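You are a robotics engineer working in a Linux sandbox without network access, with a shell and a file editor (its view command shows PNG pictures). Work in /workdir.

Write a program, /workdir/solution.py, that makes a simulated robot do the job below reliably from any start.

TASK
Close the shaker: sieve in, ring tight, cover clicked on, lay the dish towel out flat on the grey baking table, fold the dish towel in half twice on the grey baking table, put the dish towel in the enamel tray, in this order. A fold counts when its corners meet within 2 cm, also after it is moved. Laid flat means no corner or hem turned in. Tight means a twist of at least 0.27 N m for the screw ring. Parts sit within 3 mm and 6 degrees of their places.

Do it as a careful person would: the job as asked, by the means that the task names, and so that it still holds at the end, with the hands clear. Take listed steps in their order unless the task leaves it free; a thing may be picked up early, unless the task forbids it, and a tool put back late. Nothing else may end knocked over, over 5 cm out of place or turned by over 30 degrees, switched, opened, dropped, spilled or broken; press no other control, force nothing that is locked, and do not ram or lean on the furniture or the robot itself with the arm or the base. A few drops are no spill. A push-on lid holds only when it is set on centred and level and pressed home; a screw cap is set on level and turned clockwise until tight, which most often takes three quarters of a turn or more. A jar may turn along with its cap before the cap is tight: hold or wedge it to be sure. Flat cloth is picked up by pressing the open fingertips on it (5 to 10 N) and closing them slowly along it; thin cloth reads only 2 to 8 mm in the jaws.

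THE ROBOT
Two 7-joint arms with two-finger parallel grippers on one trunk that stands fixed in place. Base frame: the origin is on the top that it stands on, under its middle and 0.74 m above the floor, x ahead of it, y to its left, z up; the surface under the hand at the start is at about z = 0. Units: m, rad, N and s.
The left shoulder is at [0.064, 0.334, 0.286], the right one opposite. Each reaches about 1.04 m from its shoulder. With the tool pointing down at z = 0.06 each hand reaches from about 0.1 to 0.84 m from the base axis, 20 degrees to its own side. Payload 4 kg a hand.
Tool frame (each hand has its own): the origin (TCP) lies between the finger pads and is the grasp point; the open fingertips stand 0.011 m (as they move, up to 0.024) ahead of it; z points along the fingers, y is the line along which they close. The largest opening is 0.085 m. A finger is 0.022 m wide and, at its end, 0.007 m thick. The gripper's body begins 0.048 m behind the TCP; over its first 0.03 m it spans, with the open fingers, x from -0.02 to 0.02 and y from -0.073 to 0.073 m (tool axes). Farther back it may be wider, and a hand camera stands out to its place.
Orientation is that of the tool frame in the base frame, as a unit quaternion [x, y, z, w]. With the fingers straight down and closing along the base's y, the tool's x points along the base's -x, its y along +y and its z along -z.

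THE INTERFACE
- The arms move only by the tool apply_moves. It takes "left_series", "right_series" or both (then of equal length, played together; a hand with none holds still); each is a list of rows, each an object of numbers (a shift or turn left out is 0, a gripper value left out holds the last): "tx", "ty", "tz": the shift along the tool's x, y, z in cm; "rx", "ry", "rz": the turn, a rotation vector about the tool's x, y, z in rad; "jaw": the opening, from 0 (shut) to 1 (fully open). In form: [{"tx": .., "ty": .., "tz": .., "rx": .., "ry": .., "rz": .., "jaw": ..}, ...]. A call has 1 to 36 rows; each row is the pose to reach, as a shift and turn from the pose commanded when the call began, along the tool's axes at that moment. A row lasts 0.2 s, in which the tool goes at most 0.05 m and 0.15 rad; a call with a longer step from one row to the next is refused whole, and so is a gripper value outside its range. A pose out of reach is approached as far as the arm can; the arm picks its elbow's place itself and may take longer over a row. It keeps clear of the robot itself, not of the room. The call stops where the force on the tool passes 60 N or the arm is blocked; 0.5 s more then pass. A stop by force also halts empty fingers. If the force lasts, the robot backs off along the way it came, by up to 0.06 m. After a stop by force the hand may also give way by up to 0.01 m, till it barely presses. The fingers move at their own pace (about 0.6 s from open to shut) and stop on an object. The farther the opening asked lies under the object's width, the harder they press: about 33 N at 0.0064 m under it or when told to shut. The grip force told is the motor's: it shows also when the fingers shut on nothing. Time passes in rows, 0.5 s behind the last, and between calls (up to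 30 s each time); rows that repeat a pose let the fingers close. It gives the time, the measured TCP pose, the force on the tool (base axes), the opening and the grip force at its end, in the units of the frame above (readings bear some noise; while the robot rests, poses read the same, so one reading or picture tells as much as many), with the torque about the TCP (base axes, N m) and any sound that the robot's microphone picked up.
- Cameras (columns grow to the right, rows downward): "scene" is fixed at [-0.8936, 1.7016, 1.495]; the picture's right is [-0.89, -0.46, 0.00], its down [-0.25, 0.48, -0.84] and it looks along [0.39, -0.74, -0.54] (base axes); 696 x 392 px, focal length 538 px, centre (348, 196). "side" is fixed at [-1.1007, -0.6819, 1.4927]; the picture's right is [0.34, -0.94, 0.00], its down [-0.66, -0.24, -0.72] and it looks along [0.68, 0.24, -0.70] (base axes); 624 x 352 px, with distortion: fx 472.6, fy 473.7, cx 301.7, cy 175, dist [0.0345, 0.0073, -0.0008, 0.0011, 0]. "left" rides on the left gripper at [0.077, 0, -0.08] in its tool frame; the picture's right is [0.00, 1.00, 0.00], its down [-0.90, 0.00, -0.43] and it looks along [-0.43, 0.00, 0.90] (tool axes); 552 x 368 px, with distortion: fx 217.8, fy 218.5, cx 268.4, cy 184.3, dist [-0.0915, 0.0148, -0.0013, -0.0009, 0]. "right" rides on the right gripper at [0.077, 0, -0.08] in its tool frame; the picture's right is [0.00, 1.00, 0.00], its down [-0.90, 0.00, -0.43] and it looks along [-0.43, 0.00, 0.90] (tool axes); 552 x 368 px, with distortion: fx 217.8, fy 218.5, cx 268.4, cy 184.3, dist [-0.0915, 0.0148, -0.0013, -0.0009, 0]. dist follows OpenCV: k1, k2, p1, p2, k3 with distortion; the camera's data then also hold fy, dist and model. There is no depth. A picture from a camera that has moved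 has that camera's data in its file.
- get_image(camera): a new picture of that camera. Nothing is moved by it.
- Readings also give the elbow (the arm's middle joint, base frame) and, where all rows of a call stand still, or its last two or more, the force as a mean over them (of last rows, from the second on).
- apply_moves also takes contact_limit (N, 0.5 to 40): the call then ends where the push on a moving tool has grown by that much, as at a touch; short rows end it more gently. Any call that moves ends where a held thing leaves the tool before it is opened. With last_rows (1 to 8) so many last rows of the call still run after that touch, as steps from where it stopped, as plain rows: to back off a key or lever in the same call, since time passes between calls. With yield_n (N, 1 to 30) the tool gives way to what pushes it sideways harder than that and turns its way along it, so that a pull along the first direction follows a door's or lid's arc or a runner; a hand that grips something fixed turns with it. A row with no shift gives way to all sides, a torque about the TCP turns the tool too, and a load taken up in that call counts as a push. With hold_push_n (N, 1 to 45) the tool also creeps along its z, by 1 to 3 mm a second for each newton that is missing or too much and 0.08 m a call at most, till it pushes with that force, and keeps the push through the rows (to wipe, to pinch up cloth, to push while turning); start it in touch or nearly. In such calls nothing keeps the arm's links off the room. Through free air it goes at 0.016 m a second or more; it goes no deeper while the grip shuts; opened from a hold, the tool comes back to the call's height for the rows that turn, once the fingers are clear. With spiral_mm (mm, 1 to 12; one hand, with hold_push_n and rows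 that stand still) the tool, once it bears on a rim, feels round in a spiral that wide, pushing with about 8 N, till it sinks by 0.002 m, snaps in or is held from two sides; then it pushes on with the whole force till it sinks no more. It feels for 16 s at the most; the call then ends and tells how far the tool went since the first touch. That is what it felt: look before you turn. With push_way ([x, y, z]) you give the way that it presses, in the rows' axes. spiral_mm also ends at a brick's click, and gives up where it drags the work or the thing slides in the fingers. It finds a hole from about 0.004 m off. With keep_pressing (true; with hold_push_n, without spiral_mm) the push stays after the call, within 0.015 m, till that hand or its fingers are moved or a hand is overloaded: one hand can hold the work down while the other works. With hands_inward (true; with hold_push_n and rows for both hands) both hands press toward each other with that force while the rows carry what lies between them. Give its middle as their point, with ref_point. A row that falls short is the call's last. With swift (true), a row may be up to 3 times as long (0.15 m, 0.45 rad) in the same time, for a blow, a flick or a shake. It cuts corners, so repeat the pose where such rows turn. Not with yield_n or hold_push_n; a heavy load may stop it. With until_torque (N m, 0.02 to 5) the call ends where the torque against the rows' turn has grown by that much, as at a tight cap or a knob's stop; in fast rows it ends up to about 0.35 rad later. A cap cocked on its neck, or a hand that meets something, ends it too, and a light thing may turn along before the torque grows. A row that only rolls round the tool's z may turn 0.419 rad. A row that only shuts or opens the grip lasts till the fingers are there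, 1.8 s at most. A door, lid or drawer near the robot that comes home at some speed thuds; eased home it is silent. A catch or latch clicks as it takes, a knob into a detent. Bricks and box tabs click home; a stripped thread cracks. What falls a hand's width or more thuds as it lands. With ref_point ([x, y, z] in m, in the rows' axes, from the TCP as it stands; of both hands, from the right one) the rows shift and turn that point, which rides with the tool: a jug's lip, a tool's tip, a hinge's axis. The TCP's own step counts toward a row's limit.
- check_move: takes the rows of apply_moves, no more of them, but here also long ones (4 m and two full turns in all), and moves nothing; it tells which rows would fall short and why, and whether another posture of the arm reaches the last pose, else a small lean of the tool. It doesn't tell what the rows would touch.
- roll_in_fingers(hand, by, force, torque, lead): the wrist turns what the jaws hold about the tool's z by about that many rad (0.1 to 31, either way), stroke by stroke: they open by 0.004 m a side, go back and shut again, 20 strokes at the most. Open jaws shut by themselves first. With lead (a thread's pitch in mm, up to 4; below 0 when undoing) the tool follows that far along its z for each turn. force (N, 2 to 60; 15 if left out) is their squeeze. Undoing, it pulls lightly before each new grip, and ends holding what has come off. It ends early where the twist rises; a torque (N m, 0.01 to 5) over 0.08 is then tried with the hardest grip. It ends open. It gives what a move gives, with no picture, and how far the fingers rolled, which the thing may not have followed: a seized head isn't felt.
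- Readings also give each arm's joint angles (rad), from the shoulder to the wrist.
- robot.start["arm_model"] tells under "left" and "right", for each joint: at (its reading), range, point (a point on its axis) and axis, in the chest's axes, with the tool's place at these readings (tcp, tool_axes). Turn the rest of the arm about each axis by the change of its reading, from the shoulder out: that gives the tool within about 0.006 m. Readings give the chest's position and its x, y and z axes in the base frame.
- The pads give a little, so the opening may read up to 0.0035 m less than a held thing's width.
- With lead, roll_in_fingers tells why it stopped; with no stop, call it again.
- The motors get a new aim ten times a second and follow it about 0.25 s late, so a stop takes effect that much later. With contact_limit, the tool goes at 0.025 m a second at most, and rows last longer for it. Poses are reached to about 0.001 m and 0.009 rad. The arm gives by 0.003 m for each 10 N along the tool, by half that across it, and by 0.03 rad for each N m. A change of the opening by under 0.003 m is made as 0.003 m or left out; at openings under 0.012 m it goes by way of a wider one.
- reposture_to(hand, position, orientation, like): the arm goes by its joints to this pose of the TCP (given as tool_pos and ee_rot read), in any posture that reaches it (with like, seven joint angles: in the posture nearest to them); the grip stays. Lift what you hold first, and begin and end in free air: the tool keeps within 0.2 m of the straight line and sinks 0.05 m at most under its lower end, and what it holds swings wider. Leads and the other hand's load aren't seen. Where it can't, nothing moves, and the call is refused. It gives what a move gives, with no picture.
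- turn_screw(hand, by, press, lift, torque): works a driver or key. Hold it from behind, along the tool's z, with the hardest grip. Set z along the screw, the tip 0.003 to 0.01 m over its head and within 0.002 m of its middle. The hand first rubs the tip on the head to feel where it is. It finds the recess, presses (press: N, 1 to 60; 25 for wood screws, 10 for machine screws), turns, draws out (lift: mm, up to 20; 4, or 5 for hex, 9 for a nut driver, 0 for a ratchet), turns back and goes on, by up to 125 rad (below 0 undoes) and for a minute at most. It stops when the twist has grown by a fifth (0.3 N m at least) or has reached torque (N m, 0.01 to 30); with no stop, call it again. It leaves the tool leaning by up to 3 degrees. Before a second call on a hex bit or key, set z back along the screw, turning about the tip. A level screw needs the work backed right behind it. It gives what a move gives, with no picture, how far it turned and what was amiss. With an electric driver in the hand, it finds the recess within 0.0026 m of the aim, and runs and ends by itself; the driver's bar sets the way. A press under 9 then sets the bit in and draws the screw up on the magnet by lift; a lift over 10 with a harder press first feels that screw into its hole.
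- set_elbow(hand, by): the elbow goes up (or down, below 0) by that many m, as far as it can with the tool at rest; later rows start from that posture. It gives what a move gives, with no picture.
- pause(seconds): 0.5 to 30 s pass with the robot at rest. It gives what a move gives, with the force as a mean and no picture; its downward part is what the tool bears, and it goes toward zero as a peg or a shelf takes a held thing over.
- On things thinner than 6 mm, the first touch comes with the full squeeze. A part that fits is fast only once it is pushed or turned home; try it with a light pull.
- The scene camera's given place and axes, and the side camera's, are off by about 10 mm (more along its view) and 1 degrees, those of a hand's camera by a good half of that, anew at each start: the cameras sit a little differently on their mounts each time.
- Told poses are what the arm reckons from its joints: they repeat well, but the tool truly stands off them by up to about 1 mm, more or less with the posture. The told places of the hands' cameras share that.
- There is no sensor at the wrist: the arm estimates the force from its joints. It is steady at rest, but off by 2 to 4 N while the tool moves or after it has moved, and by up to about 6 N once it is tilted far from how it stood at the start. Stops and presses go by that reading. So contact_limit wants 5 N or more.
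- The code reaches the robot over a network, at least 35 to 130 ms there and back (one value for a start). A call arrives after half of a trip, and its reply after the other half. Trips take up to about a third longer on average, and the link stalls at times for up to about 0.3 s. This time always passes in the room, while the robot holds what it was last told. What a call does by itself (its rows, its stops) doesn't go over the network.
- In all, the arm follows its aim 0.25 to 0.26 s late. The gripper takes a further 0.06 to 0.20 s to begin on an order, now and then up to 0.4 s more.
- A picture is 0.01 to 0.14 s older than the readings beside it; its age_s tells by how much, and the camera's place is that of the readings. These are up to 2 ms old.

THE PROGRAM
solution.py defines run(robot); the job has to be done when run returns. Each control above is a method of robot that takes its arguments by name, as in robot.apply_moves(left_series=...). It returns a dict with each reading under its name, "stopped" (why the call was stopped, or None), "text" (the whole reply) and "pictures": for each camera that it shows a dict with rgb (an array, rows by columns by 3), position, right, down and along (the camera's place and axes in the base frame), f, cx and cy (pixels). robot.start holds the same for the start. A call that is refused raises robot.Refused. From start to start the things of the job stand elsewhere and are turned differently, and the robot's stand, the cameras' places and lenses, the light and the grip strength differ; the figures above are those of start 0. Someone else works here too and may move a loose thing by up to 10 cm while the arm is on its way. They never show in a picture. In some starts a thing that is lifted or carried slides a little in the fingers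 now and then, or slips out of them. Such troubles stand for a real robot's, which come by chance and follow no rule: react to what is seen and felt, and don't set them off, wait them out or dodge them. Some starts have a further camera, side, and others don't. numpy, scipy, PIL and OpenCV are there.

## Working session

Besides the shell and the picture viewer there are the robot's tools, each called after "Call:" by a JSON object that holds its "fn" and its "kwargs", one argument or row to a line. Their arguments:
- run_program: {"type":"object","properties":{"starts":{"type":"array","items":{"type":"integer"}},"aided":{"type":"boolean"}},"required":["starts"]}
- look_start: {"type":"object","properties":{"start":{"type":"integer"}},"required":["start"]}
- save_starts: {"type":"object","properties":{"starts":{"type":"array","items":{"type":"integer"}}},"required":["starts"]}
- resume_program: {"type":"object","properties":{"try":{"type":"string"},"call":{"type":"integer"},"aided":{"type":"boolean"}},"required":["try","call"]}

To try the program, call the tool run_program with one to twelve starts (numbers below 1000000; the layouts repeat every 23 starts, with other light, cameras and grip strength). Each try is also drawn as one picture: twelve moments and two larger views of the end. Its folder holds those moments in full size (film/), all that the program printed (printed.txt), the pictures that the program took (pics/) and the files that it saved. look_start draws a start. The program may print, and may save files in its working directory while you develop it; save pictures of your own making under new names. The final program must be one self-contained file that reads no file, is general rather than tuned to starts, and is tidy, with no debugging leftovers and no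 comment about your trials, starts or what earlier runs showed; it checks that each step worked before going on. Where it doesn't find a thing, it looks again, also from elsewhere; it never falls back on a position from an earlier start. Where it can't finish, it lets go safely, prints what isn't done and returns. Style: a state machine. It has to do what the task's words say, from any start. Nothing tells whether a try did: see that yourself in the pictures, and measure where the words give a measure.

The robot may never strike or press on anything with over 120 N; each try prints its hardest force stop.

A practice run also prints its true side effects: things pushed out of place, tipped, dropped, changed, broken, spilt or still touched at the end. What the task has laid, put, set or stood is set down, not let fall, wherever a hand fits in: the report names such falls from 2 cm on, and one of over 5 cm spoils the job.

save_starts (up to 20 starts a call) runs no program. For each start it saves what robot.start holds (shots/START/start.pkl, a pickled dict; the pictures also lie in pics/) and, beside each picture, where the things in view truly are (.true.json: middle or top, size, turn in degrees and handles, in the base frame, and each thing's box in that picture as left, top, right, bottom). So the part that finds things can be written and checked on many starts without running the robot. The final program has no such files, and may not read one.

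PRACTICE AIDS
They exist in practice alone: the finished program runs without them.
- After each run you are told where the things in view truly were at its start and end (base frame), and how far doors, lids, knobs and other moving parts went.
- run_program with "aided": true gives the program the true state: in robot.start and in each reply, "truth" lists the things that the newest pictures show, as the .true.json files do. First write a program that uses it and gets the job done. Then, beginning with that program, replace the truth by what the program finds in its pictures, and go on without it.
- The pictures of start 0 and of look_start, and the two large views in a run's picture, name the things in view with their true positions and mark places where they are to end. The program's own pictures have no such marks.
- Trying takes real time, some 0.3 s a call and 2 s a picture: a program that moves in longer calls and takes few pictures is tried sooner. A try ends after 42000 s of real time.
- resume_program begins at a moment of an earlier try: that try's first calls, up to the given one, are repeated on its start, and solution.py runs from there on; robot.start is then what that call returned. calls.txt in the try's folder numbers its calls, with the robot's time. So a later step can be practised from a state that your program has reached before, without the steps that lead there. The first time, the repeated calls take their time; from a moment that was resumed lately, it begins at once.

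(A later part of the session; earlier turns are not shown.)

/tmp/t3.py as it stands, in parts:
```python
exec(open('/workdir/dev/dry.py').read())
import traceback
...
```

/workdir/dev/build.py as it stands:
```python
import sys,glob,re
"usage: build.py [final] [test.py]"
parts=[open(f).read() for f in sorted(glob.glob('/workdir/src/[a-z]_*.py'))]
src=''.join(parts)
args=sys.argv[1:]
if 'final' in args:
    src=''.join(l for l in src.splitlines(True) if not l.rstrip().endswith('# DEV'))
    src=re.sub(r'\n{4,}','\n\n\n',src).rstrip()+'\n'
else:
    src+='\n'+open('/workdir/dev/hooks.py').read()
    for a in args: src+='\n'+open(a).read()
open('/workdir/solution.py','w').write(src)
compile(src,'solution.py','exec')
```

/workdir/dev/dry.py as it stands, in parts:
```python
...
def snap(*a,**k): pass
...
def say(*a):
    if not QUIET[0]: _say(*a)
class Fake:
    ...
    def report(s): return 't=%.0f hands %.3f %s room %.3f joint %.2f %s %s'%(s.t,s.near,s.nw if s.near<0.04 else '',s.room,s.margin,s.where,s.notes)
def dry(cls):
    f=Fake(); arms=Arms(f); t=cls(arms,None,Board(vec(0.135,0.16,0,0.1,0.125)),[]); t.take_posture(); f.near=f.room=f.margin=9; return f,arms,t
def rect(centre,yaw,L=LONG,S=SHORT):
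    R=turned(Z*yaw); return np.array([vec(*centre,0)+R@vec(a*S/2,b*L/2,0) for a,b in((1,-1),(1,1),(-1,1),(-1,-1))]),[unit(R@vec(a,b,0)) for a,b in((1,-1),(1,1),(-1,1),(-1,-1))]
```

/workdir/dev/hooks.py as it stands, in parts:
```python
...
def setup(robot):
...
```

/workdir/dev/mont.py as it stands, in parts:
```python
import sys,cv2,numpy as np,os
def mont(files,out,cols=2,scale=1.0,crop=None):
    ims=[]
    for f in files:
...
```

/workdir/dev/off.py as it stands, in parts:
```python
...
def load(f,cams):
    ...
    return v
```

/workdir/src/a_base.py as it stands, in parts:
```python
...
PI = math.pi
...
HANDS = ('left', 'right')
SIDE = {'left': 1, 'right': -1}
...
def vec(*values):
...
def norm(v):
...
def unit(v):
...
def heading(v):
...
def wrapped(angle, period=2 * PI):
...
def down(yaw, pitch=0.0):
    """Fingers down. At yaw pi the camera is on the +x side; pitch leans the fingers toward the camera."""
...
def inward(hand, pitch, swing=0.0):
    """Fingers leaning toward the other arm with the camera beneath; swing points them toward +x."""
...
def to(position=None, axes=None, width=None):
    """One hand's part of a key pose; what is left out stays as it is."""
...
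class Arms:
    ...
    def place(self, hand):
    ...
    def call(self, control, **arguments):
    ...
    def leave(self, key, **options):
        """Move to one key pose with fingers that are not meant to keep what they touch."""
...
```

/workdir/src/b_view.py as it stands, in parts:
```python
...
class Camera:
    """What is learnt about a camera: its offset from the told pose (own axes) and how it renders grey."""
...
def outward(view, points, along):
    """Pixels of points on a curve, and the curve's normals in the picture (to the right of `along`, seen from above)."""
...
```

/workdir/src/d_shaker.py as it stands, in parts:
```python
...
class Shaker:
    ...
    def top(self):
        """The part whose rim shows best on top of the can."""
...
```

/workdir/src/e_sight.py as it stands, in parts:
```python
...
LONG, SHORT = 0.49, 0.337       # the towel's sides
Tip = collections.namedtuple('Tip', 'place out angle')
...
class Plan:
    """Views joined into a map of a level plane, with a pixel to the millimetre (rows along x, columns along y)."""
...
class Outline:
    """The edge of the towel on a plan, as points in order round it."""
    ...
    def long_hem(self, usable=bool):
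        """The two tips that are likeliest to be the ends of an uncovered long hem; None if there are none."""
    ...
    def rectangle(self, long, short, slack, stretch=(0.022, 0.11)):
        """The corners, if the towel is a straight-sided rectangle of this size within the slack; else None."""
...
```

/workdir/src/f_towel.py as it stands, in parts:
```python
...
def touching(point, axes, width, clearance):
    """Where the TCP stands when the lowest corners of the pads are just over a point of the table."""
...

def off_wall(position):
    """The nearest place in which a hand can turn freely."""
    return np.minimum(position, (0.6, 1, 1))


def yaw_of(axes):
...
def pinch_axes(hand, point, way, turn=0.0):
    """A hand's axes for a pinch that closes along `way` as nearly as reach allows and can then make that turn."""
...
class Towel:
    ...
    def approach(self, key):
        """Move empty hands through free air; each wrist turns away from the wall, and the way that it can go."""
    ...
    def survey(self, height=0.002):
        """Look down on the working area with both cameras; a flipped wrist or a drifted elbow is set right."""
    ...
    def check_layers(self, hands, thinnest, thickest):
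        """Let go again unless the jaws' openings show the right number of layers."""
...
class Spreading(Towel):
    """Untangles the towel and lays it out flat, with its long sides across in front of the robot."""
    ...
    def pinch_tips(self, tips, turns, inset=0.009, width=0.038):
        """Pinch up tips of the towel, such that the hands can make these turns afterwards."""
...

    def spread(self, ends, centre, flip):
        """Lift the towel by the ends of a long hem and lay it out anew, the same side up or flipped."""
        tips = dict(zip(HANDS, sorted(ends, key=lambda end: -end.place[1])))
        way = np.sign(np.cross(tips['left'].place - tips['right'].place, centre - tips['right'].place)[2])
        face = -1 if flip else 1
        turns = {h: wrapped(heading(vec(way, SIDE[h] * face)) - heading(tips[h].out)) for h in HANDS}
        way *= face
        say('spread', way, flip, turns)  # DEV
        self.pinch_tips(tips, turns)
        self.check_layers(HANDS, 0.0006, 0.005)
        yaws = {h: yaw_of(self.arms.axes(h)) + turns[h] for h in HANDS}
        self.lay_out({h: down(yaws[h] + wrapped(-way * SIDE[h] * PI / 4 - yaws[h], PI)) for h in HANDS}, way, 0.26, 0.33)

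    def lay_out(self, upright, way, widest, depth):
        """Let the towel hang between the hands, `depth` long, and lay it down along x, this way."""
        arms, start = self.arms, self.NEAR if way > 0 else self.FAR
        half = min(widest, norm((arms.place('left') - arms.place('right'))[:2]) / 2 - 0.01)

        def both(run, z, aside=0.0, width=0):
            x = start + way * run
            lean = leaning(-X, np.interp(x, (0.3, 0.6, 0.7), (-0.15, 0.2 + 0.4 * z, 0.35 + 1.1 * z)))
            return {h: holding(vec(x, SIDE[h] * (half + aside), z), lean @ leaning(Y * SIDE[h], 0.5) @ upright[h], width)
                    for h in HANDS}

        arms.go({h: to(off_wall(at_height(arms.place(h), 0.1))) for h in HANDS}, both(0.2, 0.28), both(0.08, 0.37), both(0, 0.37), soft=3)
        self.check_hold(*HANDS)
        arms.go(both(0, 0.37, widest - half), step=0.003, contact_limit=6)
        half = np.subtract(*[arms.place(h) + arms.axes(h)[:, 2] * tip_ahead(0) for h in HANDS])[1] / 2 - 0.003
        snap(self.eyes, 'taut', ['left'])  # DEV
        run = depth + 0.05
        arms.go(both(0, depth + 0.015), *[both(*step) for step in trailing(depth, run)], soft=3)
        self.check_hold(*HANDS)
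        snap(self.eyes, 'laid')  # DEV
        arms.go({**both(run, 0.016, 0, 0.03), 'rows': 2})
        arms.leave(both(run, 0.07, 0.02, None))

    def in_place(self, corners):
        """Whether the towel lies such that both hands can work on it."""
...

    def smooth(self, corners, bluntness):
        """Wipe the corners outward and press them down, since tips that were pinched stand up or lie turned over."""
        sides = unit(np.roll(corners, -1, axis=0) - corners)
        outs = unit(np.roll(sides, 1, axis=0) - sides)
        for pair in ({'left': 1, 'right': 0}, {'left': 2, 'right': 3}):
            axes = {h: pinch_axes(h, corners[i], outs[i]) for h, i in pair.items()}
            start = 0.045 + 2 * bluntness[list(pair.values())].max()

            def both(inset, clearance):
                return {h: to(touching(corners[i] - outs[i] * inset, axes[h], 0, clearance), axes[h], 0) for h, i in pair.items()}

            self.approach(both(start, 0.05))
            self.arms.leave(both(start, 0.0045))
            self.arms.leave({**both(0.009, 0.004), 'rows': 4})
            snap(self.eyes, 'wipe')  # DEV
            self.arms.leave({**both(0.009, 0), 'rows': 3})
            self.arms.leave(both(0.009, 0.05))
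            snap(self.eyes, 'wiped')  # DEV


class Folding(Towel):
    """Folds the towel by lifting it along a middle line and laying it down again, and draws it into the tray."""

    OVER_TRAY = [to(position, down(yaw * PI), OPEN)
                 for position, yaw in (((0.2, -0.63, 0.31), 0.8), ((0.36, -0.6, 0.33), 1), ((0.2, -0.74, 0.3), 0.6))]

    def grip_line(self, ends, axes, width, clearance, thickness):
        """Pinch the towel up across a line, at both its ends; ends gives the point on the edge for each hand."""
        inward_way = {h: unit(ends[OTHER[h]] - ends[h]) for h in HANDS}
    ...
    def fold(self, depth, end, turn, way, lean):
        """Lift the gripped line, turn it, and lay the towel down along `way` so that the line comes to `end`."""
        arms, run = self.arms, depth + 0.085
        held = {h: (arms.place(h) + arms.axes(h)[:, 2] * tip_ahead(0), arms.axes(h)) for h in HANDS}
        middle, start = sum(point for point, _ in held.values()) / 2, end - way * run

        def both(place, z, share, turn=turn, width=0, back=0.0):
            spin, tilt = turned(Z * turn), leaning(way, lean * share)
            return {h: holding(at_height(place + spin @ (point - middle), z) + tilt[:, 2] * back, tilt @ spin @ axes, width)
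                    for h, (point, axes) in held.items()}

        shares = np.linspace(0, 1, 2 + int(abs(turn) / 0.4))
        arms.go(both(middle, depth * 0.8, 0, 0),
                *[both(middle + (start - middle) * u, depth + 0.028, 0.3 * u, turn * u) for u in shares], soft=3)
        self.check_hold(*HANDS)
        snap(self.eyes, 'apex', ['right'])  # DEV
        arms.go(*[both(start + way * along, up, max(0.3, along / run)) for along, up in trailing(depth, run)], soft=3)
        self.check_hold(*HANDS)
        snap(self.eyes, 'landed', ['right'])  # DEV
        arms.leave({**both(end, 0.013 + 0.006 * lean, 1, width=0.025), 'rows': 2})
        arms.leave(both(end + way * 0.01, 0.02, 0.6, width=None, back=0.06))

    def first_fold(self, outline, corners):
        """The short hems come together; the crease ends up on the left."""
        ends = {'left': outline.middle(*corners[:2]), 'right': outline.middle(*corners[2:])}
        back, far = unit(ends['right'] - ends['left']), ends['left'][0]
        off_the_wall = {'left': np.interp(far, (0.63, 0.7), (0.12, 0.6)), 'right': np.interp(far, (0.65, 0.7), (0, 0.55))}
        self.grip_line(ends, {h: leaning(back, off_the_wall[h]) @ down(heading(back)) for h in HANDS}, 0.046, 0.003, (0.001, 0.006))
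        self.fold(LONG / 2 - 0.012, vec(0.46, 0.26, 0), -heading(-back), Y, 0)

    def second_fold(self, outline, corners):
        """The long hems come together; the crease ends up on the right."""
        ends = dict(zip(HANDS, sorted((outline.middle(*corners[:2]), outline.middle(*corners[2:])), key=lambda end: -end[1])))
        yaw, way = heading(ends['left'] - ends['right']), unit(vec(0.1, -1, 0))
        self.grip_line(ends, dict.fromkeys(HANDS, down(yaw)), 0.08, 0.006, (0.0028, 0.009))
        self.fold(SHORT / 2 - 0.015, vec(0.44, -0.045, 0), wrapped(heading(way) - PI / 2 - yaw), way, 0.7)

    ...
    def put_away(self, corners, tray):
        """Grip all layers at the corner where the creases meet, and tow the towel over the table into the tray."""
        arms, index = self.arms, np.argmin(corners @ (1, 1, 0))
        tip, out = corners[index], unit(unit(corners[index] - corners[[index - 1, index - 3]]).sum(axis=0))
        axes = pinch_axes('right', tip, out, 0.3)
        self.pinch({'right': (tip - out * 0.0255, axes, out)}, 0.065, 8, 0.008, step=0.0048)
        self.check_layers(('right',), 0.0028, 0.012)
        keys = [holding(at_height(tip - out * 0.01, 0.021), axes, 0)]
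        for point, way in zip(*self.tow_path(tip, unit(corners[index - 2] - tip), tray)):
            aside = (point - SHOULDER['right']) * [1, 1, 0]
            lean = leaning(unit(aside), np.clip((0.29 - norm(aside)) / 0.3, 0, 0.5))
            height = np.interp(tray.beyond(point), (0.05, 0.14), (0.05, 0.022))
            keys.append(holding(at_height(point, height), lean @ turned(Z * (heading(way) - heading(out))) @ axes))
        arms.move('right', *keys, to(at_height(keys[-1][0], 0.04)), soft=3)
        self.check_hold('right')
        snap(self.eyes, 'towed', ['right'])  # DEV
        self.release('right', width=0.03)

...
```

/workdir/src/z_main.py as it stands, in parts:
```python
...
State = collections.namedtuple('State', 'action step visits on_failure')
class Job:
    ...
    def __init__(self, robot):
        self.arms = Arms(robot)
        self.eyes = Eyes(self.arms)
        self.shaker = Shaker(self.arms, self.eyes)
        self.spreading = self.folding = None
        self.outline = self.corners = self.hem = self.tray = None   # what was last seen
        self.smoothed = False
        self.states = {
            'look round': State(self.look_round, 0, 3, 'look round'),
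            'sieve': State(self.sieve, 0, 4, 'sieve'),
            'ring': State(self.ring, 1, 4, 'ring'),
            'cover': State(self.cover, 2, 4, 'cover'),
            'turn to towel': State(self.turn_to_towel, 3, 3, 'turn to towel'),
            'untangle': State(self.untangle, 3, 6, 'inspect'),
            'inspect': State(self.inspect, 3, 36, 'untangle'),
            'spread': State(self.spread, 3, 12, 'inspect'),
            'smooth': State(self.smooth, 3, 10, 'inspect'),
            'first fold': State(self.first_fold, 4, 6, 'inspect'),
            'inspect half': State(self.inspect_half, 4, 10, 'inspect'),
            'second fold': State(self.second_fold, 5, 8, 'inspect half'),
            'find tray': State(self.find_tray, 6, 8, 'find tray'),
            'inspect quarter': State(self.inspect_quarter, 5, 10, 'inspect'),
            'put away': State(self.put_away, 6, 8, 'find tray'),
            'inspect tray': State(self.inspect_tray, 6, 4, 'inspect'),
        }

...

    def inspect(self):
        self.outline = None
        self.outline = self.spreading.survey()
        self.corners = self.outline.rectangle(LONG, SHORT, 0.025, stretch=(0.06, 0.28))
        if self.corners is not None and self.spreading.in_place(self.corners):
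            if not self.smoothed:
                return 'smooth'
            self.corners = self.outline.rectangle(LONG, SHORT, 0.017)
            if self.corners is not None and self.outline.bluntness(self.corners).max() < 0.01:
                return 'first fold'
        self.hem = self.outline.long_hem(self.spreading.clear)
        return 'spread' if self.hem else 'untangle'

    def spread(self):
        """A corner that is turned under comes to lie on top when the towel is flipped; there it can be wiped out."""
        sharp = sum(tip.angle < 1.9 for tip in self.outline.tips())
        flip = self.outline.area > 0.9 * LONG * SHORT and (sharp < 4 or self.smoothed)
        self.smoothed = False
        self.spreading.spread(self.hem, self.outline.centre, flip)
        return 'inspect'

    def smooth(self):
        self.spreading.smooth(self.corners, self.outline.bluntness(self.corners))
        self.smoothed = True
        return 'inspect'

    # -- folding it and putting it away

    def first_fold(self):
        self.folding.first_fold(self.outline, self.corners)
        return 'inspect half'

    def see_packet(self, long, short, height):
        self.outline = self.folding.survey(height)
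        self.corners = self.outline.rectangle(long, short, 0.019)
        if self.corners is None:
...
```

View /tmp/m.png

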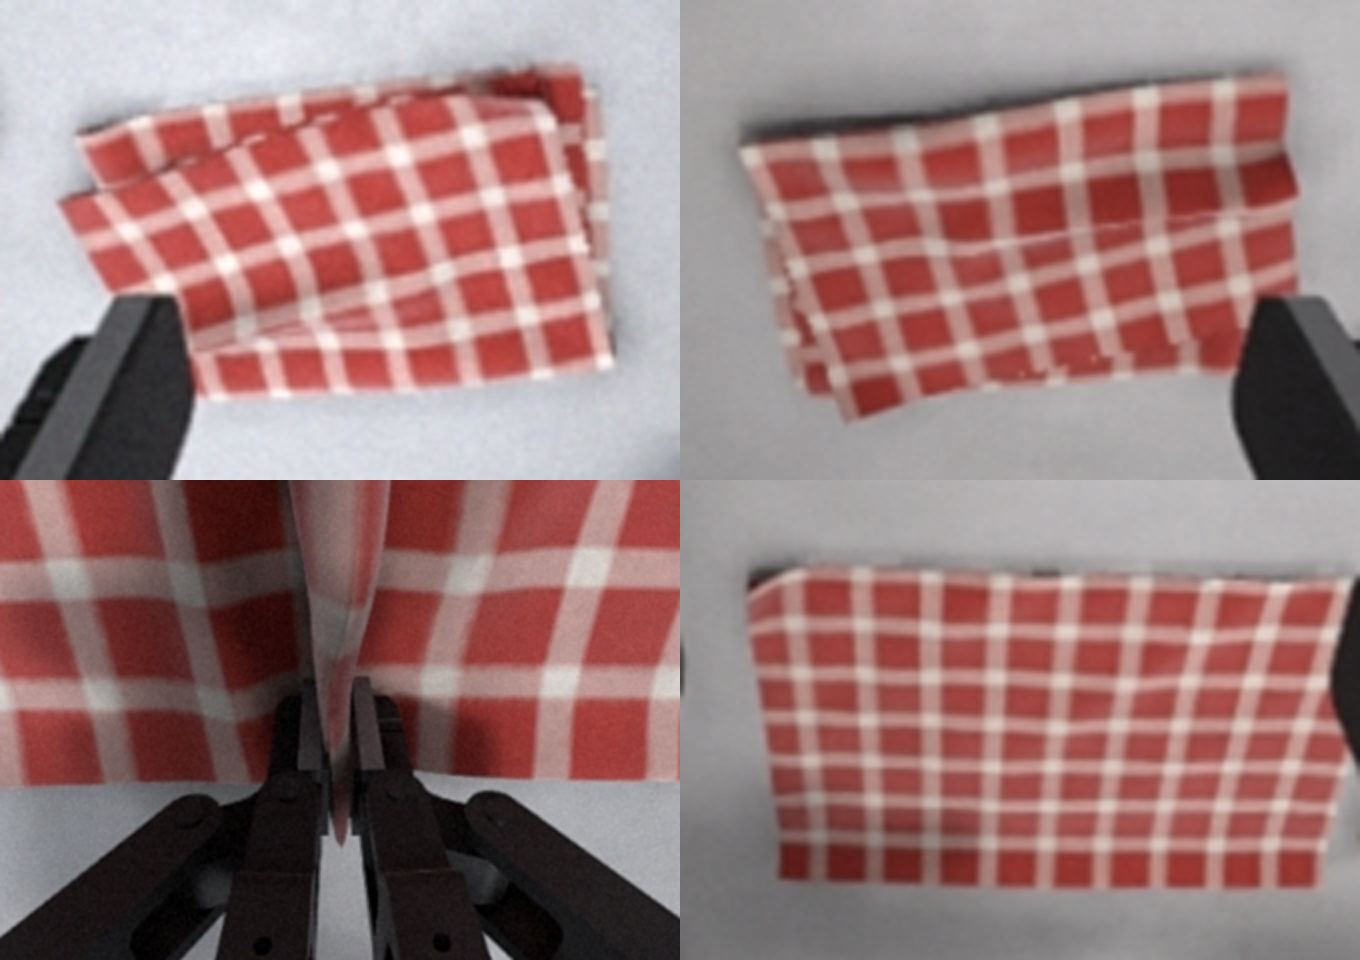

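```bash
cd /workdir; python3 - <<'E'
import re
p='src/f_towel.py'; s=open(p).read()
a=s.index("    def spread(self, ends, centre, flip):"); b=s.index("    def lay_out(")
s=s[:a]+'''    def spread(self, ends, centre):
        """Lift the towel by the ends of a long hem and lay it out with the other side up, which leaves these ends flat."""
        tips = dict(zip(HANDS, sorted(ends, key=lambda end: -end.place[1])))
        way = np.sign(np.cross(centre - tips['right'].place, tips['left'].place - tips['right'].place)[2])
        turns = {h: wrapped(heading(vec(-way, -SIDE[h])) - heading(tips[h].out)) for h in HANDS}
        say('spread', way, turns)  # DEV
        self.pinch_tips(tips, turns)
        self.check_layers(HANDS, 0.0006, 0.005)
        yaws = {h: yaw_of(self.arms.axes(h)) + turns[h] for h in HANDS}
        self.lay_out({h: down(yaws[h] + wrapped(-way * SIDE[h] * PI / 4 - yaws[h], PI)) for h in HANDS}, way, 0.26, 0.33)

'''+s[b:]
a=s.index("    def smooth(self, corners, bluntness):"); b=s.index("class Folding")
s=s[:a]+'''    def raised(self, corners):
        """About how high the corners stand up: seen aslant, so much of a tip is missing from the outline."""
        middles = {'left': corners[1:3].mean(axis=0), 'right': corners[::3].mean(axis=0)}
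        self.approach({h: to(middles[h] + (0, 0.085 * SIDE[h], 0.11), inward(h, 0.25), 0) for h in HANDS})
        outline = self.outline(*HANDS)
        say('RAISED', mm(outline.corners((0.05, 0.16))), mm(outline.bluntness(outline.corners((0.05, 0.16)))))  # DEV
        return outline.bluntness(outline.corners((0.05, 0.16)))

    def wipe(self, corner, out, missing):
        """Wipe a corner outward, which opens it if it lies turned over on top."""
        hand = 'left' if corner[1] > 0 else 'right'
        axes, start = pinch_axes(hand, corner, out), 0.045 + 2 * missing

        def over(inset, clearance):
            return {hand: to(touching(corner - out * inset, axes, 0, clearance), axes, 0)}

        self.approach(over(start, 0.05))
        self.arms.leave(over(start, 0.0045))
        self.arms.leave({**over(0.009, 0.004), 'rows': 4})
        self.arms.leave(over(0.009, 0.05))
        snap(self.eyes, 'wiped', [hand])  # DEV


'''+s[b:]
s=s.replace('''def off_wall(position):''','''def outward(corners):
    """The ways in which the corners of a polygon point."""
    sides = unit(np.roll(corners, -1, axis=0) - corners)
    return unit(np.roll(sides, 1, axis=0) - sides)


def off_wall(position):''')
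s=s.replace("tip, out = corners[index], unit(unit(corners[index] - corners[[index - 1, index - 3]]).sum(axis=0))","tip, out = corners[index], outward(corners)[index]")
s=s.replace("vec(0.46, 0.26, 0), -heading(-back), Y, 0)","vec(0.46, 0.11, 0), -heading(-back), Y, 0.6)")
s=s.replace("dict.fromkeys(HANDS, down(yaw)), 0.08, 0.006,","dict.fromkeys(HANDS, down(yaw)), 0.069, 0.006,")
open(p,'w').write(s)
p='src/z_main.py'; s=open(p).read()
a=s.index("    def inspect(self):"); b=s.index("    # -- folding it")
s=s[:a]+'''    def inspect(self):
        self.outline = None
        self.outline = self.spreading.survey()
        self.corners = self.outline.rectangle(LONG, SHORT, 0.025, stretch=(0.06, 0.28))
        if self.corners is not None and self.spreading.in_place(self.corners):
            return 'inspect corners'
        self.hem = self.outline.long_hem(self.spreading.clear)
        return 'spread' if self.hem else 'untangle'

    def inspect_corners(self):
        """A corner turned under is brought on top by spreading, there wiped open, and flattened by spreading from it."""
        missing = self.outline.bluntness(self.corners)
        if missing.max() > 0.012 and not self.wiped:
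            return 'wipe'
        raised = self.spreading.raised(self.corners) if missing.max() < 0.012 else missing
        if raised.max() < 0.012 and self.outline.rectangle(LONG, SHORT, 0.017) is not None:
            return 'first fold'
        tips = [Tip(corner - out * gap, out, PI / 2) for corner, out, gap in zip(self.corners, outward(self.corners), missing)]
        need = np.where(missing < 0.012, raised, -missing)
        self.hem = tips[:2] if need[:2].sum() > need[2:].sum() else tips[2:]
        return 'spread'

    def spread(self):
        self.wiped = False
        self.spreading.spread(self.hem, self.outline.centre)
        return 'inspect'

    def wipe(self):
        self.wiped = True
        for corner, out, missing in zip(self.corners, outward(self.corners), self.outline.bluntness(self.corners)):
            if missing > 0.012:
                self.spreading.wipe(corner, out, missing)
        return 'inspect'

'''+s[b:]
s=s.replace("self.smoothed","self.wiped")
s=s.replace("""            'smooth': State(self.smooth, 3, 10, 'inspect'),
""","""            'inspect corners': State(self.inspect_corners, 3, 20, 'inspect'),
            'wipe': State(self.wipe, 3, 10, 'inspect'),
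""")
open(p,'w').write(s)
E
cat /tmp/t3.py; cat dev/off.py
cat > /tmp/t2.py <<'E'
exec(open('/workdir/dev/dry.py').read())
import traceback
class O:
    def middle(s,a,b): return (a+b)/2
    def corners(s,a): return np.zeros((4,3))
    def bluntness(s,a): return np.zeros(4)
def mm(v): return v
def tr(e): print('  ',e,[l.name+':%d'%l.lineno for l in traceback.extract_tb(e.__traceback__)][1:])
for centre,yaw in (((0.475,0),0),((0.51,-0.01),0.05),((0.46,0.05),-0.1),((0.5,-0.05),0.1),((0.524,0),0),((0.45,0),0)):
    f,arms,t=dry(Spreading); c,o=rect(centre,yaw); t.outline=lambda *a:O()
    try:
        for i in range(4): t.wipe(c[i],o[i],0.025)
        t.approach(t.SURVEY)
    except Failed as e: tr(e)
    print('wipe',centre,f.report())
    for pair in ((0,1),(2,3)):
        f,arms,t=dry(Spreading); t.outline=lambda *a:O()
        try:
            t.raised(c); t.spread([Tip(c[i],o[i],1.57) for i in pair],c.mean(axis=0)); t.approach(t.SURVEY)
        except Failed as e: tr(e)
        print('spread',pair,centre,f.report())
    f,arms,t=dry(Folding); t.outline=lambda *a:O()
    try: Spreading.raised(t,c); t.first_fold(O(),c); t.approach(t.SURVEY)
    except Failed as e: tr(e)
    print('fold1',centre,f.report())
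for centre,yaw in (((0.46,-0.01),0),((0.47,-0.01),0.08),((0.45,-0.01),-0.08)):
    f,arms,t=dry(Folding); c,o=rect(centre,yaw-PI/2,SHORT,LONG/2)
    try: t.second_fold(O(),c); t.approach({**t.SURVEY,'right':t.OVER_TRAY[0]}); t.approach(t.SURVEY)
    except Failed as e: tr(e)
    print('fold2',centre,f.report())
E
python3 /tmp/t2.py
```

```text
exec(open('/workdir/dev/dry.py').read())
import traceback
def tr(e): print('  ',e,[l.name+':%d'%l.lineno for l in traceback.extract_tb(e.__traceback__)][1:])
for centre,yaw in (((0.475,0),0),((0.52,0),0),((0.46,0.03),-0.15),((0.48,-0.03),0.15)):
  for hem in ((0,1),(2,3)):
    for flip in (0,1):
        f,arms,t=dry(Spreading); c,o=rect(centre,yaw)
        try: t.spread([Tip(c[i],o[i],1.5) for i in hem],vec(*centre,0),flip); t.approach(t.SURVEY)
        except Failed as e: tr(e)
        print(centre,hem,flip,f.report())
f,arms,t=dry(Spreading)
arms.go({'left':to((0.47,0.4,0.04),inward('left',0.6),0),'right':to((0.47,-0.17,0.04),down(0.3),0)})
t.lay_out({h: inward(h, 0) for h in HANDS}, 1, 0.28, 0.28); t.approach(t.SURVEY); print(f.report())
import sys,glob,pickle,time
src=''.join(open(f).read() for f in sorted(glob.glob('/workdir/src/[a-z]_*.py')))
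exec(compile(src,'src','exec'))
_log.append(sys.stdout)
def load(f,cams):
    d=pickle.load(open(f,'rb')); h=d.get('cam') or {'l':'left','r':'right','s':'scene'}[os.path.basename(f)[4]]; L=d['last']
    tool=(np.array(L[h+'_tool_pos']),Rot.from_quat(L[h+'_ee_rot']).as_matrix(),L[h+'_gripper_width']) if h in HANDS else None
    v=View(d,cams.setdefault(h,Camera()),tool); v.truth={t['name']:t for t in d.get('truth') or []}; v.raw=d['rgb']; v.name=os.path.basename(f); v.hand=h
    return v
wipe (0.475, 0) t=34 hands 0.248  room 0.025 joint 0.13 ('l', 4, [0.31, 0.23, 0.03]) [('flip', 'left', [0.34, 0.2, 0.03], [0.29, 0.58, -0.06, 2.28, -0.17, 0.33, -0.96])]
spread (0, 1) (0.475, 0) t=26 hands 0.250  room 0.012 joint 0.22 ('r', 4, [0.32, -0.27, 0.03]) []
spread (2, 3) (0.475, 0) t=26 hands 0.250  room 0.038 joint 0.06 ('l', 4, [0.31, 0.24, 0.03]) [('flip', 'left', [0.31, 0.24, 0.06], [0.19, 0.44, -0.13, 2.42, -0.01, 0.28, -1.08])]
fold1 (0.475, 0) t=23 hands 0.045  room 0.015 joint 0.04 ('l', 4, [0.61, -0.19, 0.28]) [('reach', 'left', [0.61, -0.19, 0.28], 'j4', np.float64(0.04)), ('flip', 'left', [0.61, 0.09, 0.06], [-0.16, 0.9, -0.51, 1.68, -0.32, 0.35, 0.1])]
wipe (0.51, -0.01) t=36 hands 0.247  room 0.015 joint 0.18 ('l', 4, [0.34, 0.22, 0.03]) [('flip', 'right', [0.56, -0.18, 0.15], [-0.05, 0.48, -0.38, 1.96, 0.27, 0.3, -0.51])]
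spread (0, 1) (0.51, -0.01) t=27 hands 0.250  room 0.010 joint 0.22 ('r', 4, [0.32, -0.27, 0.03]) []
spread (2, 3) (0.51, -0.01) t=34 hands 0.250  room 0.029 joint 0.14 ('l', 4, [0.34, 0.22, 0.03]) [('flip', 'right', [0.36, -0.26, 0.06], [0.15, 0.48, -0.09, 2.31, 0.08, 0.33, -1.04])]
fold1 (0.51, -0.01) t=23 hands 0.036 (20.5, [[0.56, 0.16, 0.17], [0.37, 0.02, 0.17]]) room 0.010 joint 0.39 ('r', 4, [0.3, -0.2, 0.27]) [('flip', 'right', [0.36, -0.02, 0.06], [1.08, 0.6, 0.15, 2.1, 0.57, 0.3, -1.45])]
wipe (0.46, 0.05) t=33 hands 0.225  room 0.025 joint 0.12 ('l', 4, [0.32, 0.3, 0.03]) [('flip', 'left', [0.34, 0.27, 0.03], [0.13, 0.57, -0.04, 2.31, -0.11, 0.32, -0.69])]
spread (0, 1) (0.46, 0.05) t=27 hands 0.250  room 0.012 joint 0.21 ('r', 4, [0.32, -0.27, 0.03]) []
spread (2, 3) (0.46, 0.05) t=34 hands 0.250  room 0.029 joint 0.06 ('r', 4, [0.27, -0.17, 0.03]) [('flip', 'left', [0.32, 0.3, 0.06], [-0.07, 0.45, -0.14, 2.42, 0.01, 0.3, -0.76])]
fold1 (0.46, 0.05) t=23 hands 0.064  room 0.020 joint 0.16 ('l', 4, [0.62, -0.12, 0.28]) [('reach', 'left', [0.62, -0.16, 0.28], 'j4', np.float64(0.16)), ('reach', 'left', [0.61, -0.2, 0.28], 'j4', np.float64(0.16))]
wipe (0.5, -0.05) t=35 hands 0.249  room 0.013 joint 0.19 ('l', 4, [0.31, 0.17, 0.03]) [('flip', 'right', [0.56, -0.21, 0.15], [-0.13, 0.48, -0.4, 1.98, 0.24, 0.29, -0.42])]
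spread (0, 1) (0.5, -0.05) t=27 hands 0.250  room 0.009 joint 0.22 ('l', 4, [0.32, 0.27, 0.03]) []
spread (2, 3) (0.5, -0.05) t=34 hands 0.250  room 0.029 joint 0.14 ('l', 4, [0.31, 0.17, 0.03]) [('flip', 'right', [0.36, -0.3, 0.06], [-0.02, 0.48, -0.1, 2.32, 0.08, 0.33, -0.83])]
fold1 (0.5, -0.05) t=23 hands 0.035 (20.5, [[0.56, 0.16, 0.17], [0.38, 0.02, 0.17]]) room 0.012 joint 0.35 ('r', 4, [0.36, -0.06, 0.02]) [('flip', 'right', [0.36, -0.06, 0.05], [0.82, 0.55, -0.01, 2.16, 0.46, 0.32, -1.16])]
wipe (0.524, 0) t=36 hands 0.246  room 0.012 joint 0.24 ('l', 4, [0.36, 0.24, 0.03]) [('flip', 'right', [0.56, -0.18, 0.15], [-0.01, 0.47, -0.34, 1.96, 0.3, 0.3, -0.59])]
spread (0, 1) (0.524, 0) t=27 hands 0.250  room 0.009 joint 0.22 ('r', 4, [0.32, -0.27, 0.03]) []
spread (2, 3) (0.524, 0) t=26 hands 0.250  room 0.038 joint 0.19 ('l', 4, [0.36, 0.24, 0.03]) [('flip', 'left', [0.36, 0.24, 0.06], [0.21, 0.49, -0.08, 2.29, 0.07, 0.34, -1.14])]
fold1 (0.524, 0) t=22 hands 0.028 (6.0, [[0.6, 0.01, 0.09], [0.38, -0.01, 0.09]]) room 0.009 joint 0.28 ('r', 4, [0.3, -0.2, 0.27]) [('flip', 'right', [0.42, -0.1, 0.09], [0.83, 0.48, 0.16, 2.12, 0.34, 0.35, -1.5])]
wipe (0.45, 0) t=34 hands 0.250  room 0.037 joint 0.13 ('r', 4, [0.28, -0.24, 0.03]) [('flip', 'left', [0.29, 0.23, 0.03], [0.04, 0.58, -0.19, 2.38, -0.24, 0.33, -0.71])]
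spread (0, 1) (0.45, 0) t=26 hands 0.250  room 0.012 joint 0.22 ('r', 4, [0.32, -0.27, 0.03]) []
spread (2, 3) (0.45, 0) t=26 hands 0.250  room 0.038 joint 0.06 ('r', 4, [0.28, -0.23, 0.03]) [('flip', 'left', [0.28, 0.23, 0.03], [-0.03, 0.58, -0.26, 2.45, -0.19, 0.22, -0.79])]
fold1 (0.45, 0) t=23 hands 0.064  room 0.024 joint 0.19 ('l', 4, [0.61, -0.12, 0.28]) [('reach', 'left', [0.61, -0.16, 0.28], 'j4', np.float64(0.19)), ('reach', 'left', [0.61, -0.2, 0.28], 'j4', np.float64(0.19))]
fold2 (0.46, -0.01) t=28 hands 0.038 (21.7, [[0.36, -0.06, 0.12], [0.5, -0.15, 0.13]]) room 0.033 joint 0.32 ('l', 6, [0.34, -0.07, 0.04]) []
fold2 (0.47, -0.01) t=28 hands 0.038 (21.1, [[0.36, -0.06, 0.12], [0.5, -0.15, 0.13]]) room 0.033 joint 0.32 ('l', 6, [0.34, -0.07, 0.04]) []
fold2 (0.45, -0.01) t=28 hands 0.038 (21.7, [[0.36, -0.06, 0.12], [0.5, -0.15, 0.13]]) room 0.033 joint 0.32 ('l', 6, [0.34, -0.07, 0.04]) []
```

```bash
cd /workdir; sed -i 's/np.interp(far, (0.63, 0.7), (0.12, 0.6))/np.interp(far, (0.65, 0.7), (0.25, 0.6))/; s/vec(0.46, 0.11, 0), -heading(-back), Y, 0.6)/vec(0.46, 0.13, 0), -heading(-back), Y, 0.6)/' src/f_towel.py; python3 /tmp/t2.py | grep fold1
python3 - <<'E'
p='/workdir/src/f_towel.py'; s=open(p).read()
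s=s.replace("""        snap(self.eyes, 'apex', ['right'])  # DEV""","""        snap(self.eyes, 'apex')  # DEV""")
open(p,'w').write(s)
E
cat > dev/t.py <<'E'
def run(robot):
    job=setup(robot); s=job.spreading; arms=job.arms; job.until=arms.reading['time']+190
    o=s.survey(); c=o.rectangle(LONG,SHORT,0.025,(0.06,0.28)); outs=outward(c)
    s.raised(c); s.approach(s.SURVEY)
    axes=pinch_axes('right',c[0],outs[0]); P=lambda z:{'right':to(touching(c[0]-outs[0]*0.026,axes,0,z),axes,0)}
    s.approach(P(0.05)); arms.leave(P(0.004))
    arms.call('apply_moves',right_series=[{}]*10,hold_push_n=18); snap(job.eyes,'iron',['right'])
    arms.leave(P(0.05)); snap(job.eyes,'ironed',['right'])
    job.stop=('untangle',); job.run('inspect')
E
python3 dev/build.py dev/t.py
```

```text
fold1 (0.475, 0) t=23 hands 0.038 (20.1, [[0.56, 0.17, 0.16], [0.37, 0.05, 0.16]]) room 0.019 joint 0.29 ('r', 6, [0.3, 0.14, 0.04]) [('flip', 'left', [0.61, 0.09, 0.09], [-0.14, 0.83, -0.55, 1.69, -0.08, 0.34, -0.17])]
fold1 (0.51, -0.01) t=23 hands 0.037 (20.5, [[0.56, 0.17, 0.17], [0.37, 0.03, 0.17]]) room 0.010 joint 0.41 ('r', 4, [0.36, -0.02, 0.03]) [('flip', 'right', [0.36, -0.02, 0.06], [1.08, 0.6, 0.15, 2.1, 0.57, 0.3, -1.45])]
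fold1 (0.46, 0.05) t=23 hands 0.038 (20.5, [[0.56, 0.17, 0.16], [0.37, 0.05, 0.16]]) room 0.035 joint 0.29 ('r', 6, [0.3, 0.14, 0.04]) [('flip', 'left', [0.61, 0.09, 0.09], [-0.14, 0.83, -0.55, 1.69, -0.09, 0.34, -0.17])]
fold1 (0.5, -0.05) t=23 hands 0.036 (20.5, [[0.56, 0.17, 0.17], [0.38, 0.04, 0.17]]) room 0.011 joint 0.35 ('r', 4, [0.36, -0.06, 0.02]) [('flip', 'right', [0.36, -0.06, 0.05], [0.82, 0.55, -0.01, 2.16, 0.46, 0.32, -1.16])]
fold1 (0.524, 0) t=22 hands 0.028 (6.0, [[0.6, 0.01, 0.09], [0.38, -0.01, 0.09]]) room 0.009 joint 0.32 ('r', 4, [0.3, -0.18, 0.27]) [('flip', 'right', [0.42, -0.1, 0.09], [0.83, 0.48, 0.16, 2.12, 0.34, 0.35, -1.5])]
fold1 (0.45, 0) t=23 hands 0.038 (20.1, [[0.56, 0.17, 0.16], [0.37, 0.05, 0.16]]) room 0.039 joint 0.29 ('r', 6, [0.3, 0.14, 0.04]) [('flip', 'left', [0.61, 0.09, 0.09], [-0.14, 0.83, -0.55, 1.69, -0.08, 0.34, -0.17])]
```

Call:
{"fn": "resume_program", "kwargs": {
  "try": "058_start6",
  "call": 254,
  "aided": true
}}

```text
start 6: the program crashed; ended at 438 s after 6 calls; force stops 0; side effects: none; picture: runs/059_start6/film.png
truly, at the start (base frame, m): sieve top middle [0.216, 0.207, 0.022], turned -63.0 degrees; screw ring middle [0.049, 0.214, 0.02], turned 28.0 degrees; dust cover middle [0.107, 0.112, 0.019], turned 44.0 degrees; dish towel middle [0.157, -0.206, 0.027], its own corners [[0.221, -0.309, 0.001], [0.12, -0.196, 0.001], [0.02, -0.173, 0.002], [0.231, -0.275, 0.044]], 15% lying open; grey baking table top [0.33, -0.23, 0.0], turned 90.0 degrees; towel tray top [0.133, -0.656, 0.004], turned -70.0 degrees; enamel tray middle [0.133, -0.656, 0.014], turned -70.0 degrees; shaker can middle [0.195, 0.125, 0.055], turned -90.0 degrees
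truly, at the end (base frame, m): sieve top middle [0.216, 0.207, 0.022], turned -63.0 degrees; screw ring middle [0.049, 0.214, 0.02], turned 28.0 degrees; dust cover middle [0.107, 0.112, 0.019], turned 44.0 degrees; dish towel middle [0.482, -0.012, 0.001], its own corners [[0.3, -0.25, 0.002], [0.317, 0.239, 0.001], [0.659, 0.228, 0.004], [0.638, -0.261, 0.021]], 100% lying open; grey baking table top [0.33, -0.23, 0.0], turned 90.0 degrees; towel tray top [0.133, -0.656, 0.004], turned -70.0 degrees; shaker can middle [0.195, 0.125, 0.055], turned -90.0 degrees; small drying board middle [0.135, 0.16, 0.006], turned -90.0 degrees
truly, parts that move: pink mailer left lid wing turns from 90 (shut) to 0 (open) degrees: 0 at the start, 0 to 0 on the way, 0 at the end; pink mailer back wall turns from 90 (shut) to 0 (open) degrees: -0 at the start, -0 to -0 on the way, -0 at the end; pink mailer left outer wall turns from 90 (shut) to 0 (open) degrees: 0 at the start, 0 to 0 on the way, 0 at the end; pink mailer left inner wall turns from 90 (shut) to 0 (open) degrees: 0 at the start, 0 to 0 on the way, 0 at the end; pink mailer right outer wall turns from 90 (shut) to 0 (open) degrees: -0 at the start, -0 to -0 on the way, -0 at the end; pink mailer front wall turns from 90 (shut) to 0 (open) degrees: 0 at the start, 0 to 0 on the way, 0 at the end; pink mailer right front ear turns from 90 (shut) to 0 (open) degrees: -0 at the start, -0 to -0 on the way, -0 at the end; pink mailer right inner wall turns from 90 (shut) to 0 (open) degrees: 0 at the start, 0 to 0 on the way, 0 at the end
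Traceback (most recent call last):
  File "solution.py", line 1870, in run
    s.raised(c); s.approach(s.SURVEY)
    ~~~~~~~~^^^
  File "solution.py", line 1532, in raised
    say('RAISED', mm(outline.corners((0.05, 0.16))), mm(outline.bluntness(outline.corners((0.05, 0.16)))))  # DEV
                     ~~~~~~~~~~~~~~~^^^^^^^^^^^^^^
  File "solution.py", line 1176, in corners
    return np.array([self.corner((vec(*centre, 0) + along * a * max(size) / 2 + across * b * min(size) / 2) / 1000,
                     ~~~~~~~~~~~^^^^^^^^^^^^^^^^^^^^^^^^^^^^^^^^^^^^^^^^^^^^^^^^^^^^^^^^^^^^^^^^^^^^^^^^^^^^^^^^^^^
  File "solution.py", line 1137, in corner
    (p, first), (q, second) = (self.line(tip + way * stretch[0], tip + way * stretch[1]) for way in (first, second))
    ^^^^^^^^^^^^^^^^^^^^^^^
  File "solution.py", line 1137, in <genexpr>
    (p, first), (q, second) = (self.line(tip + way * stretch[0], tip + way * stretch[1]) for way in (first, second))
                               ~~~~~~~~~^^^^^^^^^^^^^^^^^^^^^^^^^^^^^^^^^^^^^^^^^^^^^^^^
  File "solution.py", line 1130, in line
    raise Failed("the towel's edge is not in view")
<run_path>.Failed: the towel's edge is not in view
```

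```bash
cd /workdir/runs/059_start6; cat log.txt | cut -c1-200; ls; python3 ../../dev/mont.py /tmp/m.png 2 1 p005l.png p006r.png p006map.png
```

```text
1 apply t=434.8(1) l [0.4902, 0.1805, 0.2801] F[-0.2, -2.2, -0.4] w0.0851 g0 r [0.49, -0.1803, 0.2806] F[0.3, 1.6, -0.7] w0.0851 g0
2 pic p002l
3 pic p003r
GAPS survey (300 -250 2) (317 239 1) (659 228 4) (638 -261 21) 01:489 32:489 03:338 12:342 02:597 13:594 1.0
RECT [[642, -264], [664, 229], [323, 234], [306, -250]] sides [493, 342, 484, 336] bulge 5 skew 7 blunt [2, 6, 0, 2]
4 apply t=437.8(5) l [0.4937, 0.3166, 0.1096] F[0.8, -1.4, 2.2] w0.0000 g33 r [0.4742, -0.3407, 0.1088] F[1.7, 1.4, -0.1] w0.0000 g33
5 pic p005l
6 pic p006r
GAPS survey (300 -250 2) (317 239 1) (659 228 4) (638 -261 21) 01:489 32:489 03:338 12:342 02:597 13:594 1.0
calls.txt
film
film.png
log.txt
p002l.pkl
p002l.png
p003map.png
p003r.pkl
p003r.png
p005l.pkl
p005l.png
p006map.png
p006r.pkl
p006r.png
pics
printed.txt
solution.py
```

View /tmp/m.png

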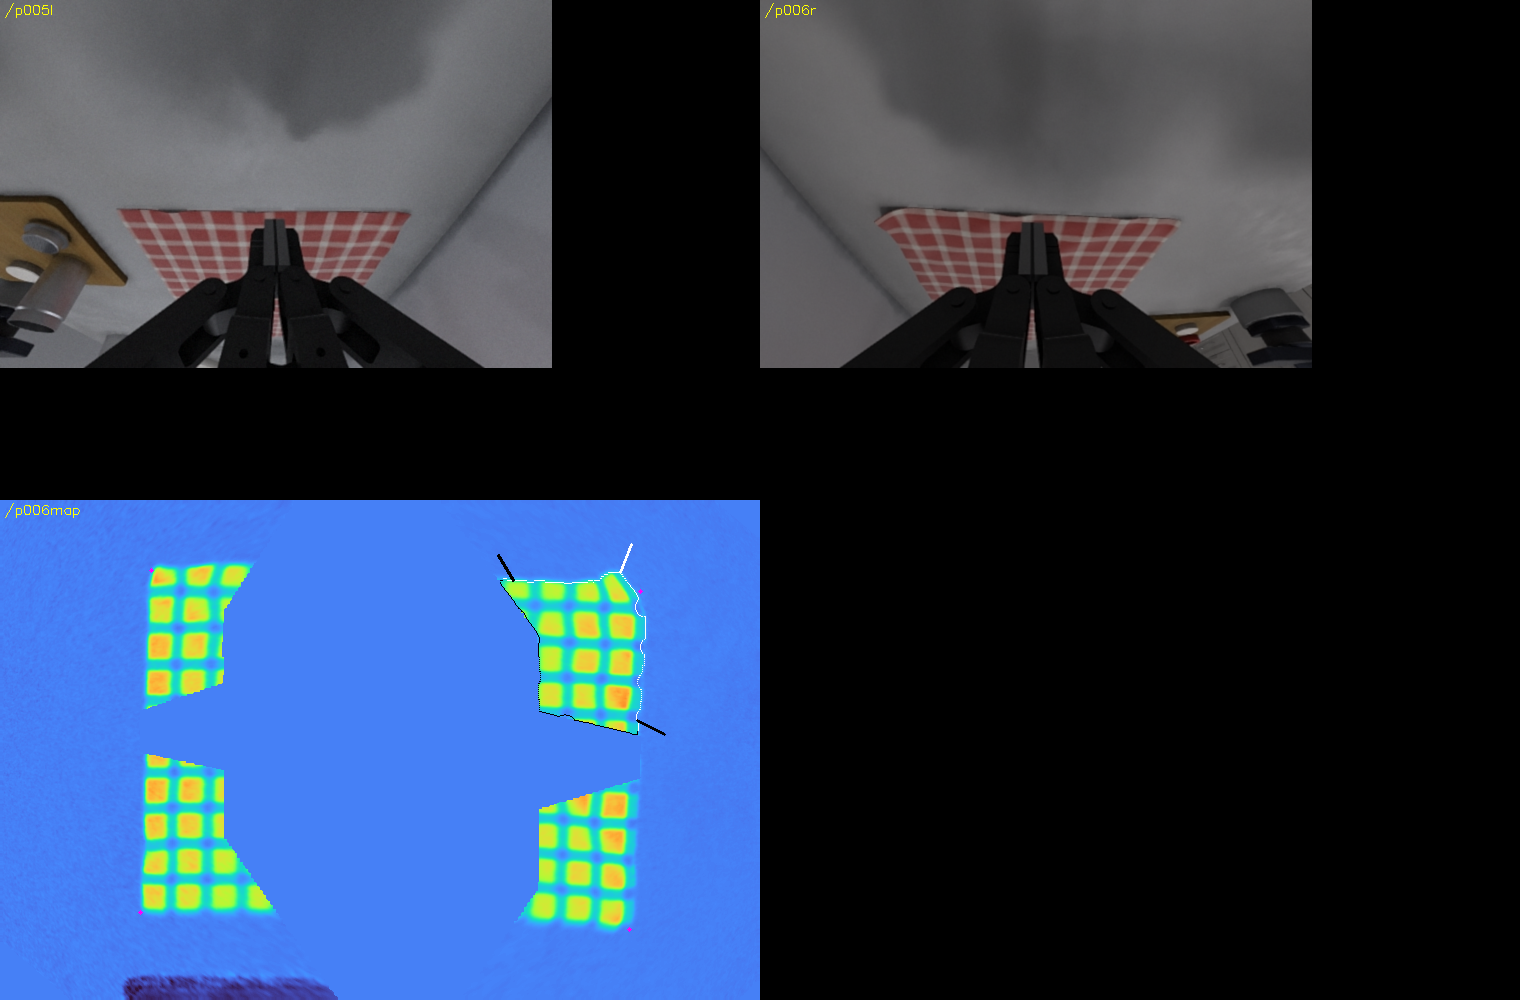

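```bash
cd /workdir; python3 - <<'E'
p='/workdir/src/f_towel.py'; s=open(p).read()
a=s.index("        middles = {'left': corners[1:3]"); b=s.index("    def wipe(")
s=s[:a]+'''        hems, heights = {'left': [1, 2], 'right': [0, 3]}, np.zeros(4)
        middles = {h: corners[hems[h]].mean(axis=0) for h in HANDS}
        self.approach({h: to(middles[h] + (0, 0.07 * SIDE[h], 0.15), inward(h, 0.65), 0) for h in HANDS})
        for hand in HANDS:
            outline = self.outline(hand, centre=middles[hand], reach=(0.22, 0.16))
            for i in hems[hand]:
                ways = unit(corners[[i - 1, i - 3]] - corners[i])
                heights[i] = norm(outline.points - outline.corner(corners[i], *ways, (0.05, 0.13))).min()
        say('RAISED', mm(heights))  # DEV
        return heights

'''+s[b:]
open(p,'w').write(s)
E
cat > /tmp/t6.py <<'E'
exec(open('/workdir/dev/off.py').read())
cams={}; st=pickle.load(open('/workdir/dev/state_6.pkl','rb'))
for h in HANDS:
    cams[h]=Camera(); cams[h].mount,cams[h].grey=st[0][h]
V=[load('/workdir/runs/059_start6/'+f,cams) for f in('p005l.pkl','p006r.pkl')]
c=np.array([[642, -264,0], [664, 229,0], [323, 234,0], [306, -250,0]])/1000
for i in range(4):
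    o=Outline(Plan(V,c[i],(0.16,0.16))); ways=unit(c[[i-1,i-3]]-c[i]); k=o.corner(c[i],*ways,(0.05,0.13)); print(i,k,norm(o.points-k).min())
E
python3 /tmp/t6.py; python3 dev/build.py dev/t.py
```

```text
0 [ 0.64492746 -0.26628102  0.        ] 0.012743478608743794
1 [0.66249032 0.22834878 0.        ] 0.004173246909719063
2 [0.32069334 0.234      0.        ] 0.0006933393368889207
3 [ 0.30172846 -0.25233566  0.        ] 0.005765800921752449
```

Call:
{"fn": "resume_program", "kwargs": {
  "try": "058_start6",
  "call": 254,
  "aided": true
}}

```text
start 6: the program ran to its end; ended at 543 s after 66 calls; force stops 0; side effects: none; picture: runs/060_start6/film.png
truly, at the start (base frame, m): sieve top middle [0.216, 0.207, 0.022], turned -63.0 degrees; screw ring middle [0.049, 0.214, 0.02], turned 28.0 degrees; dust cover middle [0.107, 0.112, 0.019], turned 44.0 degrees; dish towel middle [0.157, -0.206, 0.027], its own corners [[0.221, -0.309, 0.001], [0.12, -0.196, 0.001], [0.02, -0.173, 0.002], [0.231, -0.275, 0.044]], 15% lying open; grey baking table top [0.33, -0.23, 0.0], turned 90.0 degrees; towel tray top [0.133, -0.656, 0.004], turned -70.0 degrees; enamel tray middle [0.133, -0.656, 0.014], turned -70.0 degrees; shaker can middle [0.195, 0.125, 0.055], turned -90.0 degrees
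truly, at the end (base frame, m): sieve top middle [0.216, 0.207, 0.022], turned -63.0 degrees; screw ring middle [0.049, 0.214, 0.02], turned 28.0 degrees; dust cover middle [0.107, 0.112, 0.019], turned 44.0 degrees; dish towel middle [0.144, -0.685, 0.01], its own corners [[0.255, -0.59, 0.008], [0.242, -0.584, 0.006], [0.231, -0.578, 0.011], [0.232, -0.583, 0.026]], 26% lying open; grey baking table top [0.33, -0.23, 0.0], turned 90.0 degrees; towel tray top [0.133, -0.656, 0.004], turned -70.0 degrees; enamel tray middle [0.133, -0.656, 0.014], turned -70.0 degrees; shaker can middle [0.195, 0.125, 0.055], turned -90.0 degrees; small drying board middle [0.135, 0.16, 0.006], turned -90.0 degrees
truly, parts that move: pink mailer left lid wing turns from 90 (shut) to 0 (open) degrees: 0 at the start, 0 to 0 on the way, 0 at the end; pink mailer back wall turns from 90 (shut) to 0 (open) degrees: -0 at the start, -0 to -0 on the way, -0 at the end; pink mailer left inner wall turns from 90 (shut) to 0 (open) degrees: 0 at the start, 0 to 0 on the way, 0 at the end; pink mailer left outer wall turns from 90 (shut) to 0 (open) degrees: 0 at the start, 0 to 0 on the way, 0 at the end; pink mailer left front ear turns from 90 (shut) to 0 (open) degrees: -0 at the start, -0 to -0 on the way, -0 at the end; pink mailer front wall turns from 90 (shut) to 0 (open) degrees: 0 at the start, 0 to 0 on the way, 0 at the end
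Done: sieve in, ring tight, cover clicked on, towel laid flat, first fold, second fold, towel in the tray
```

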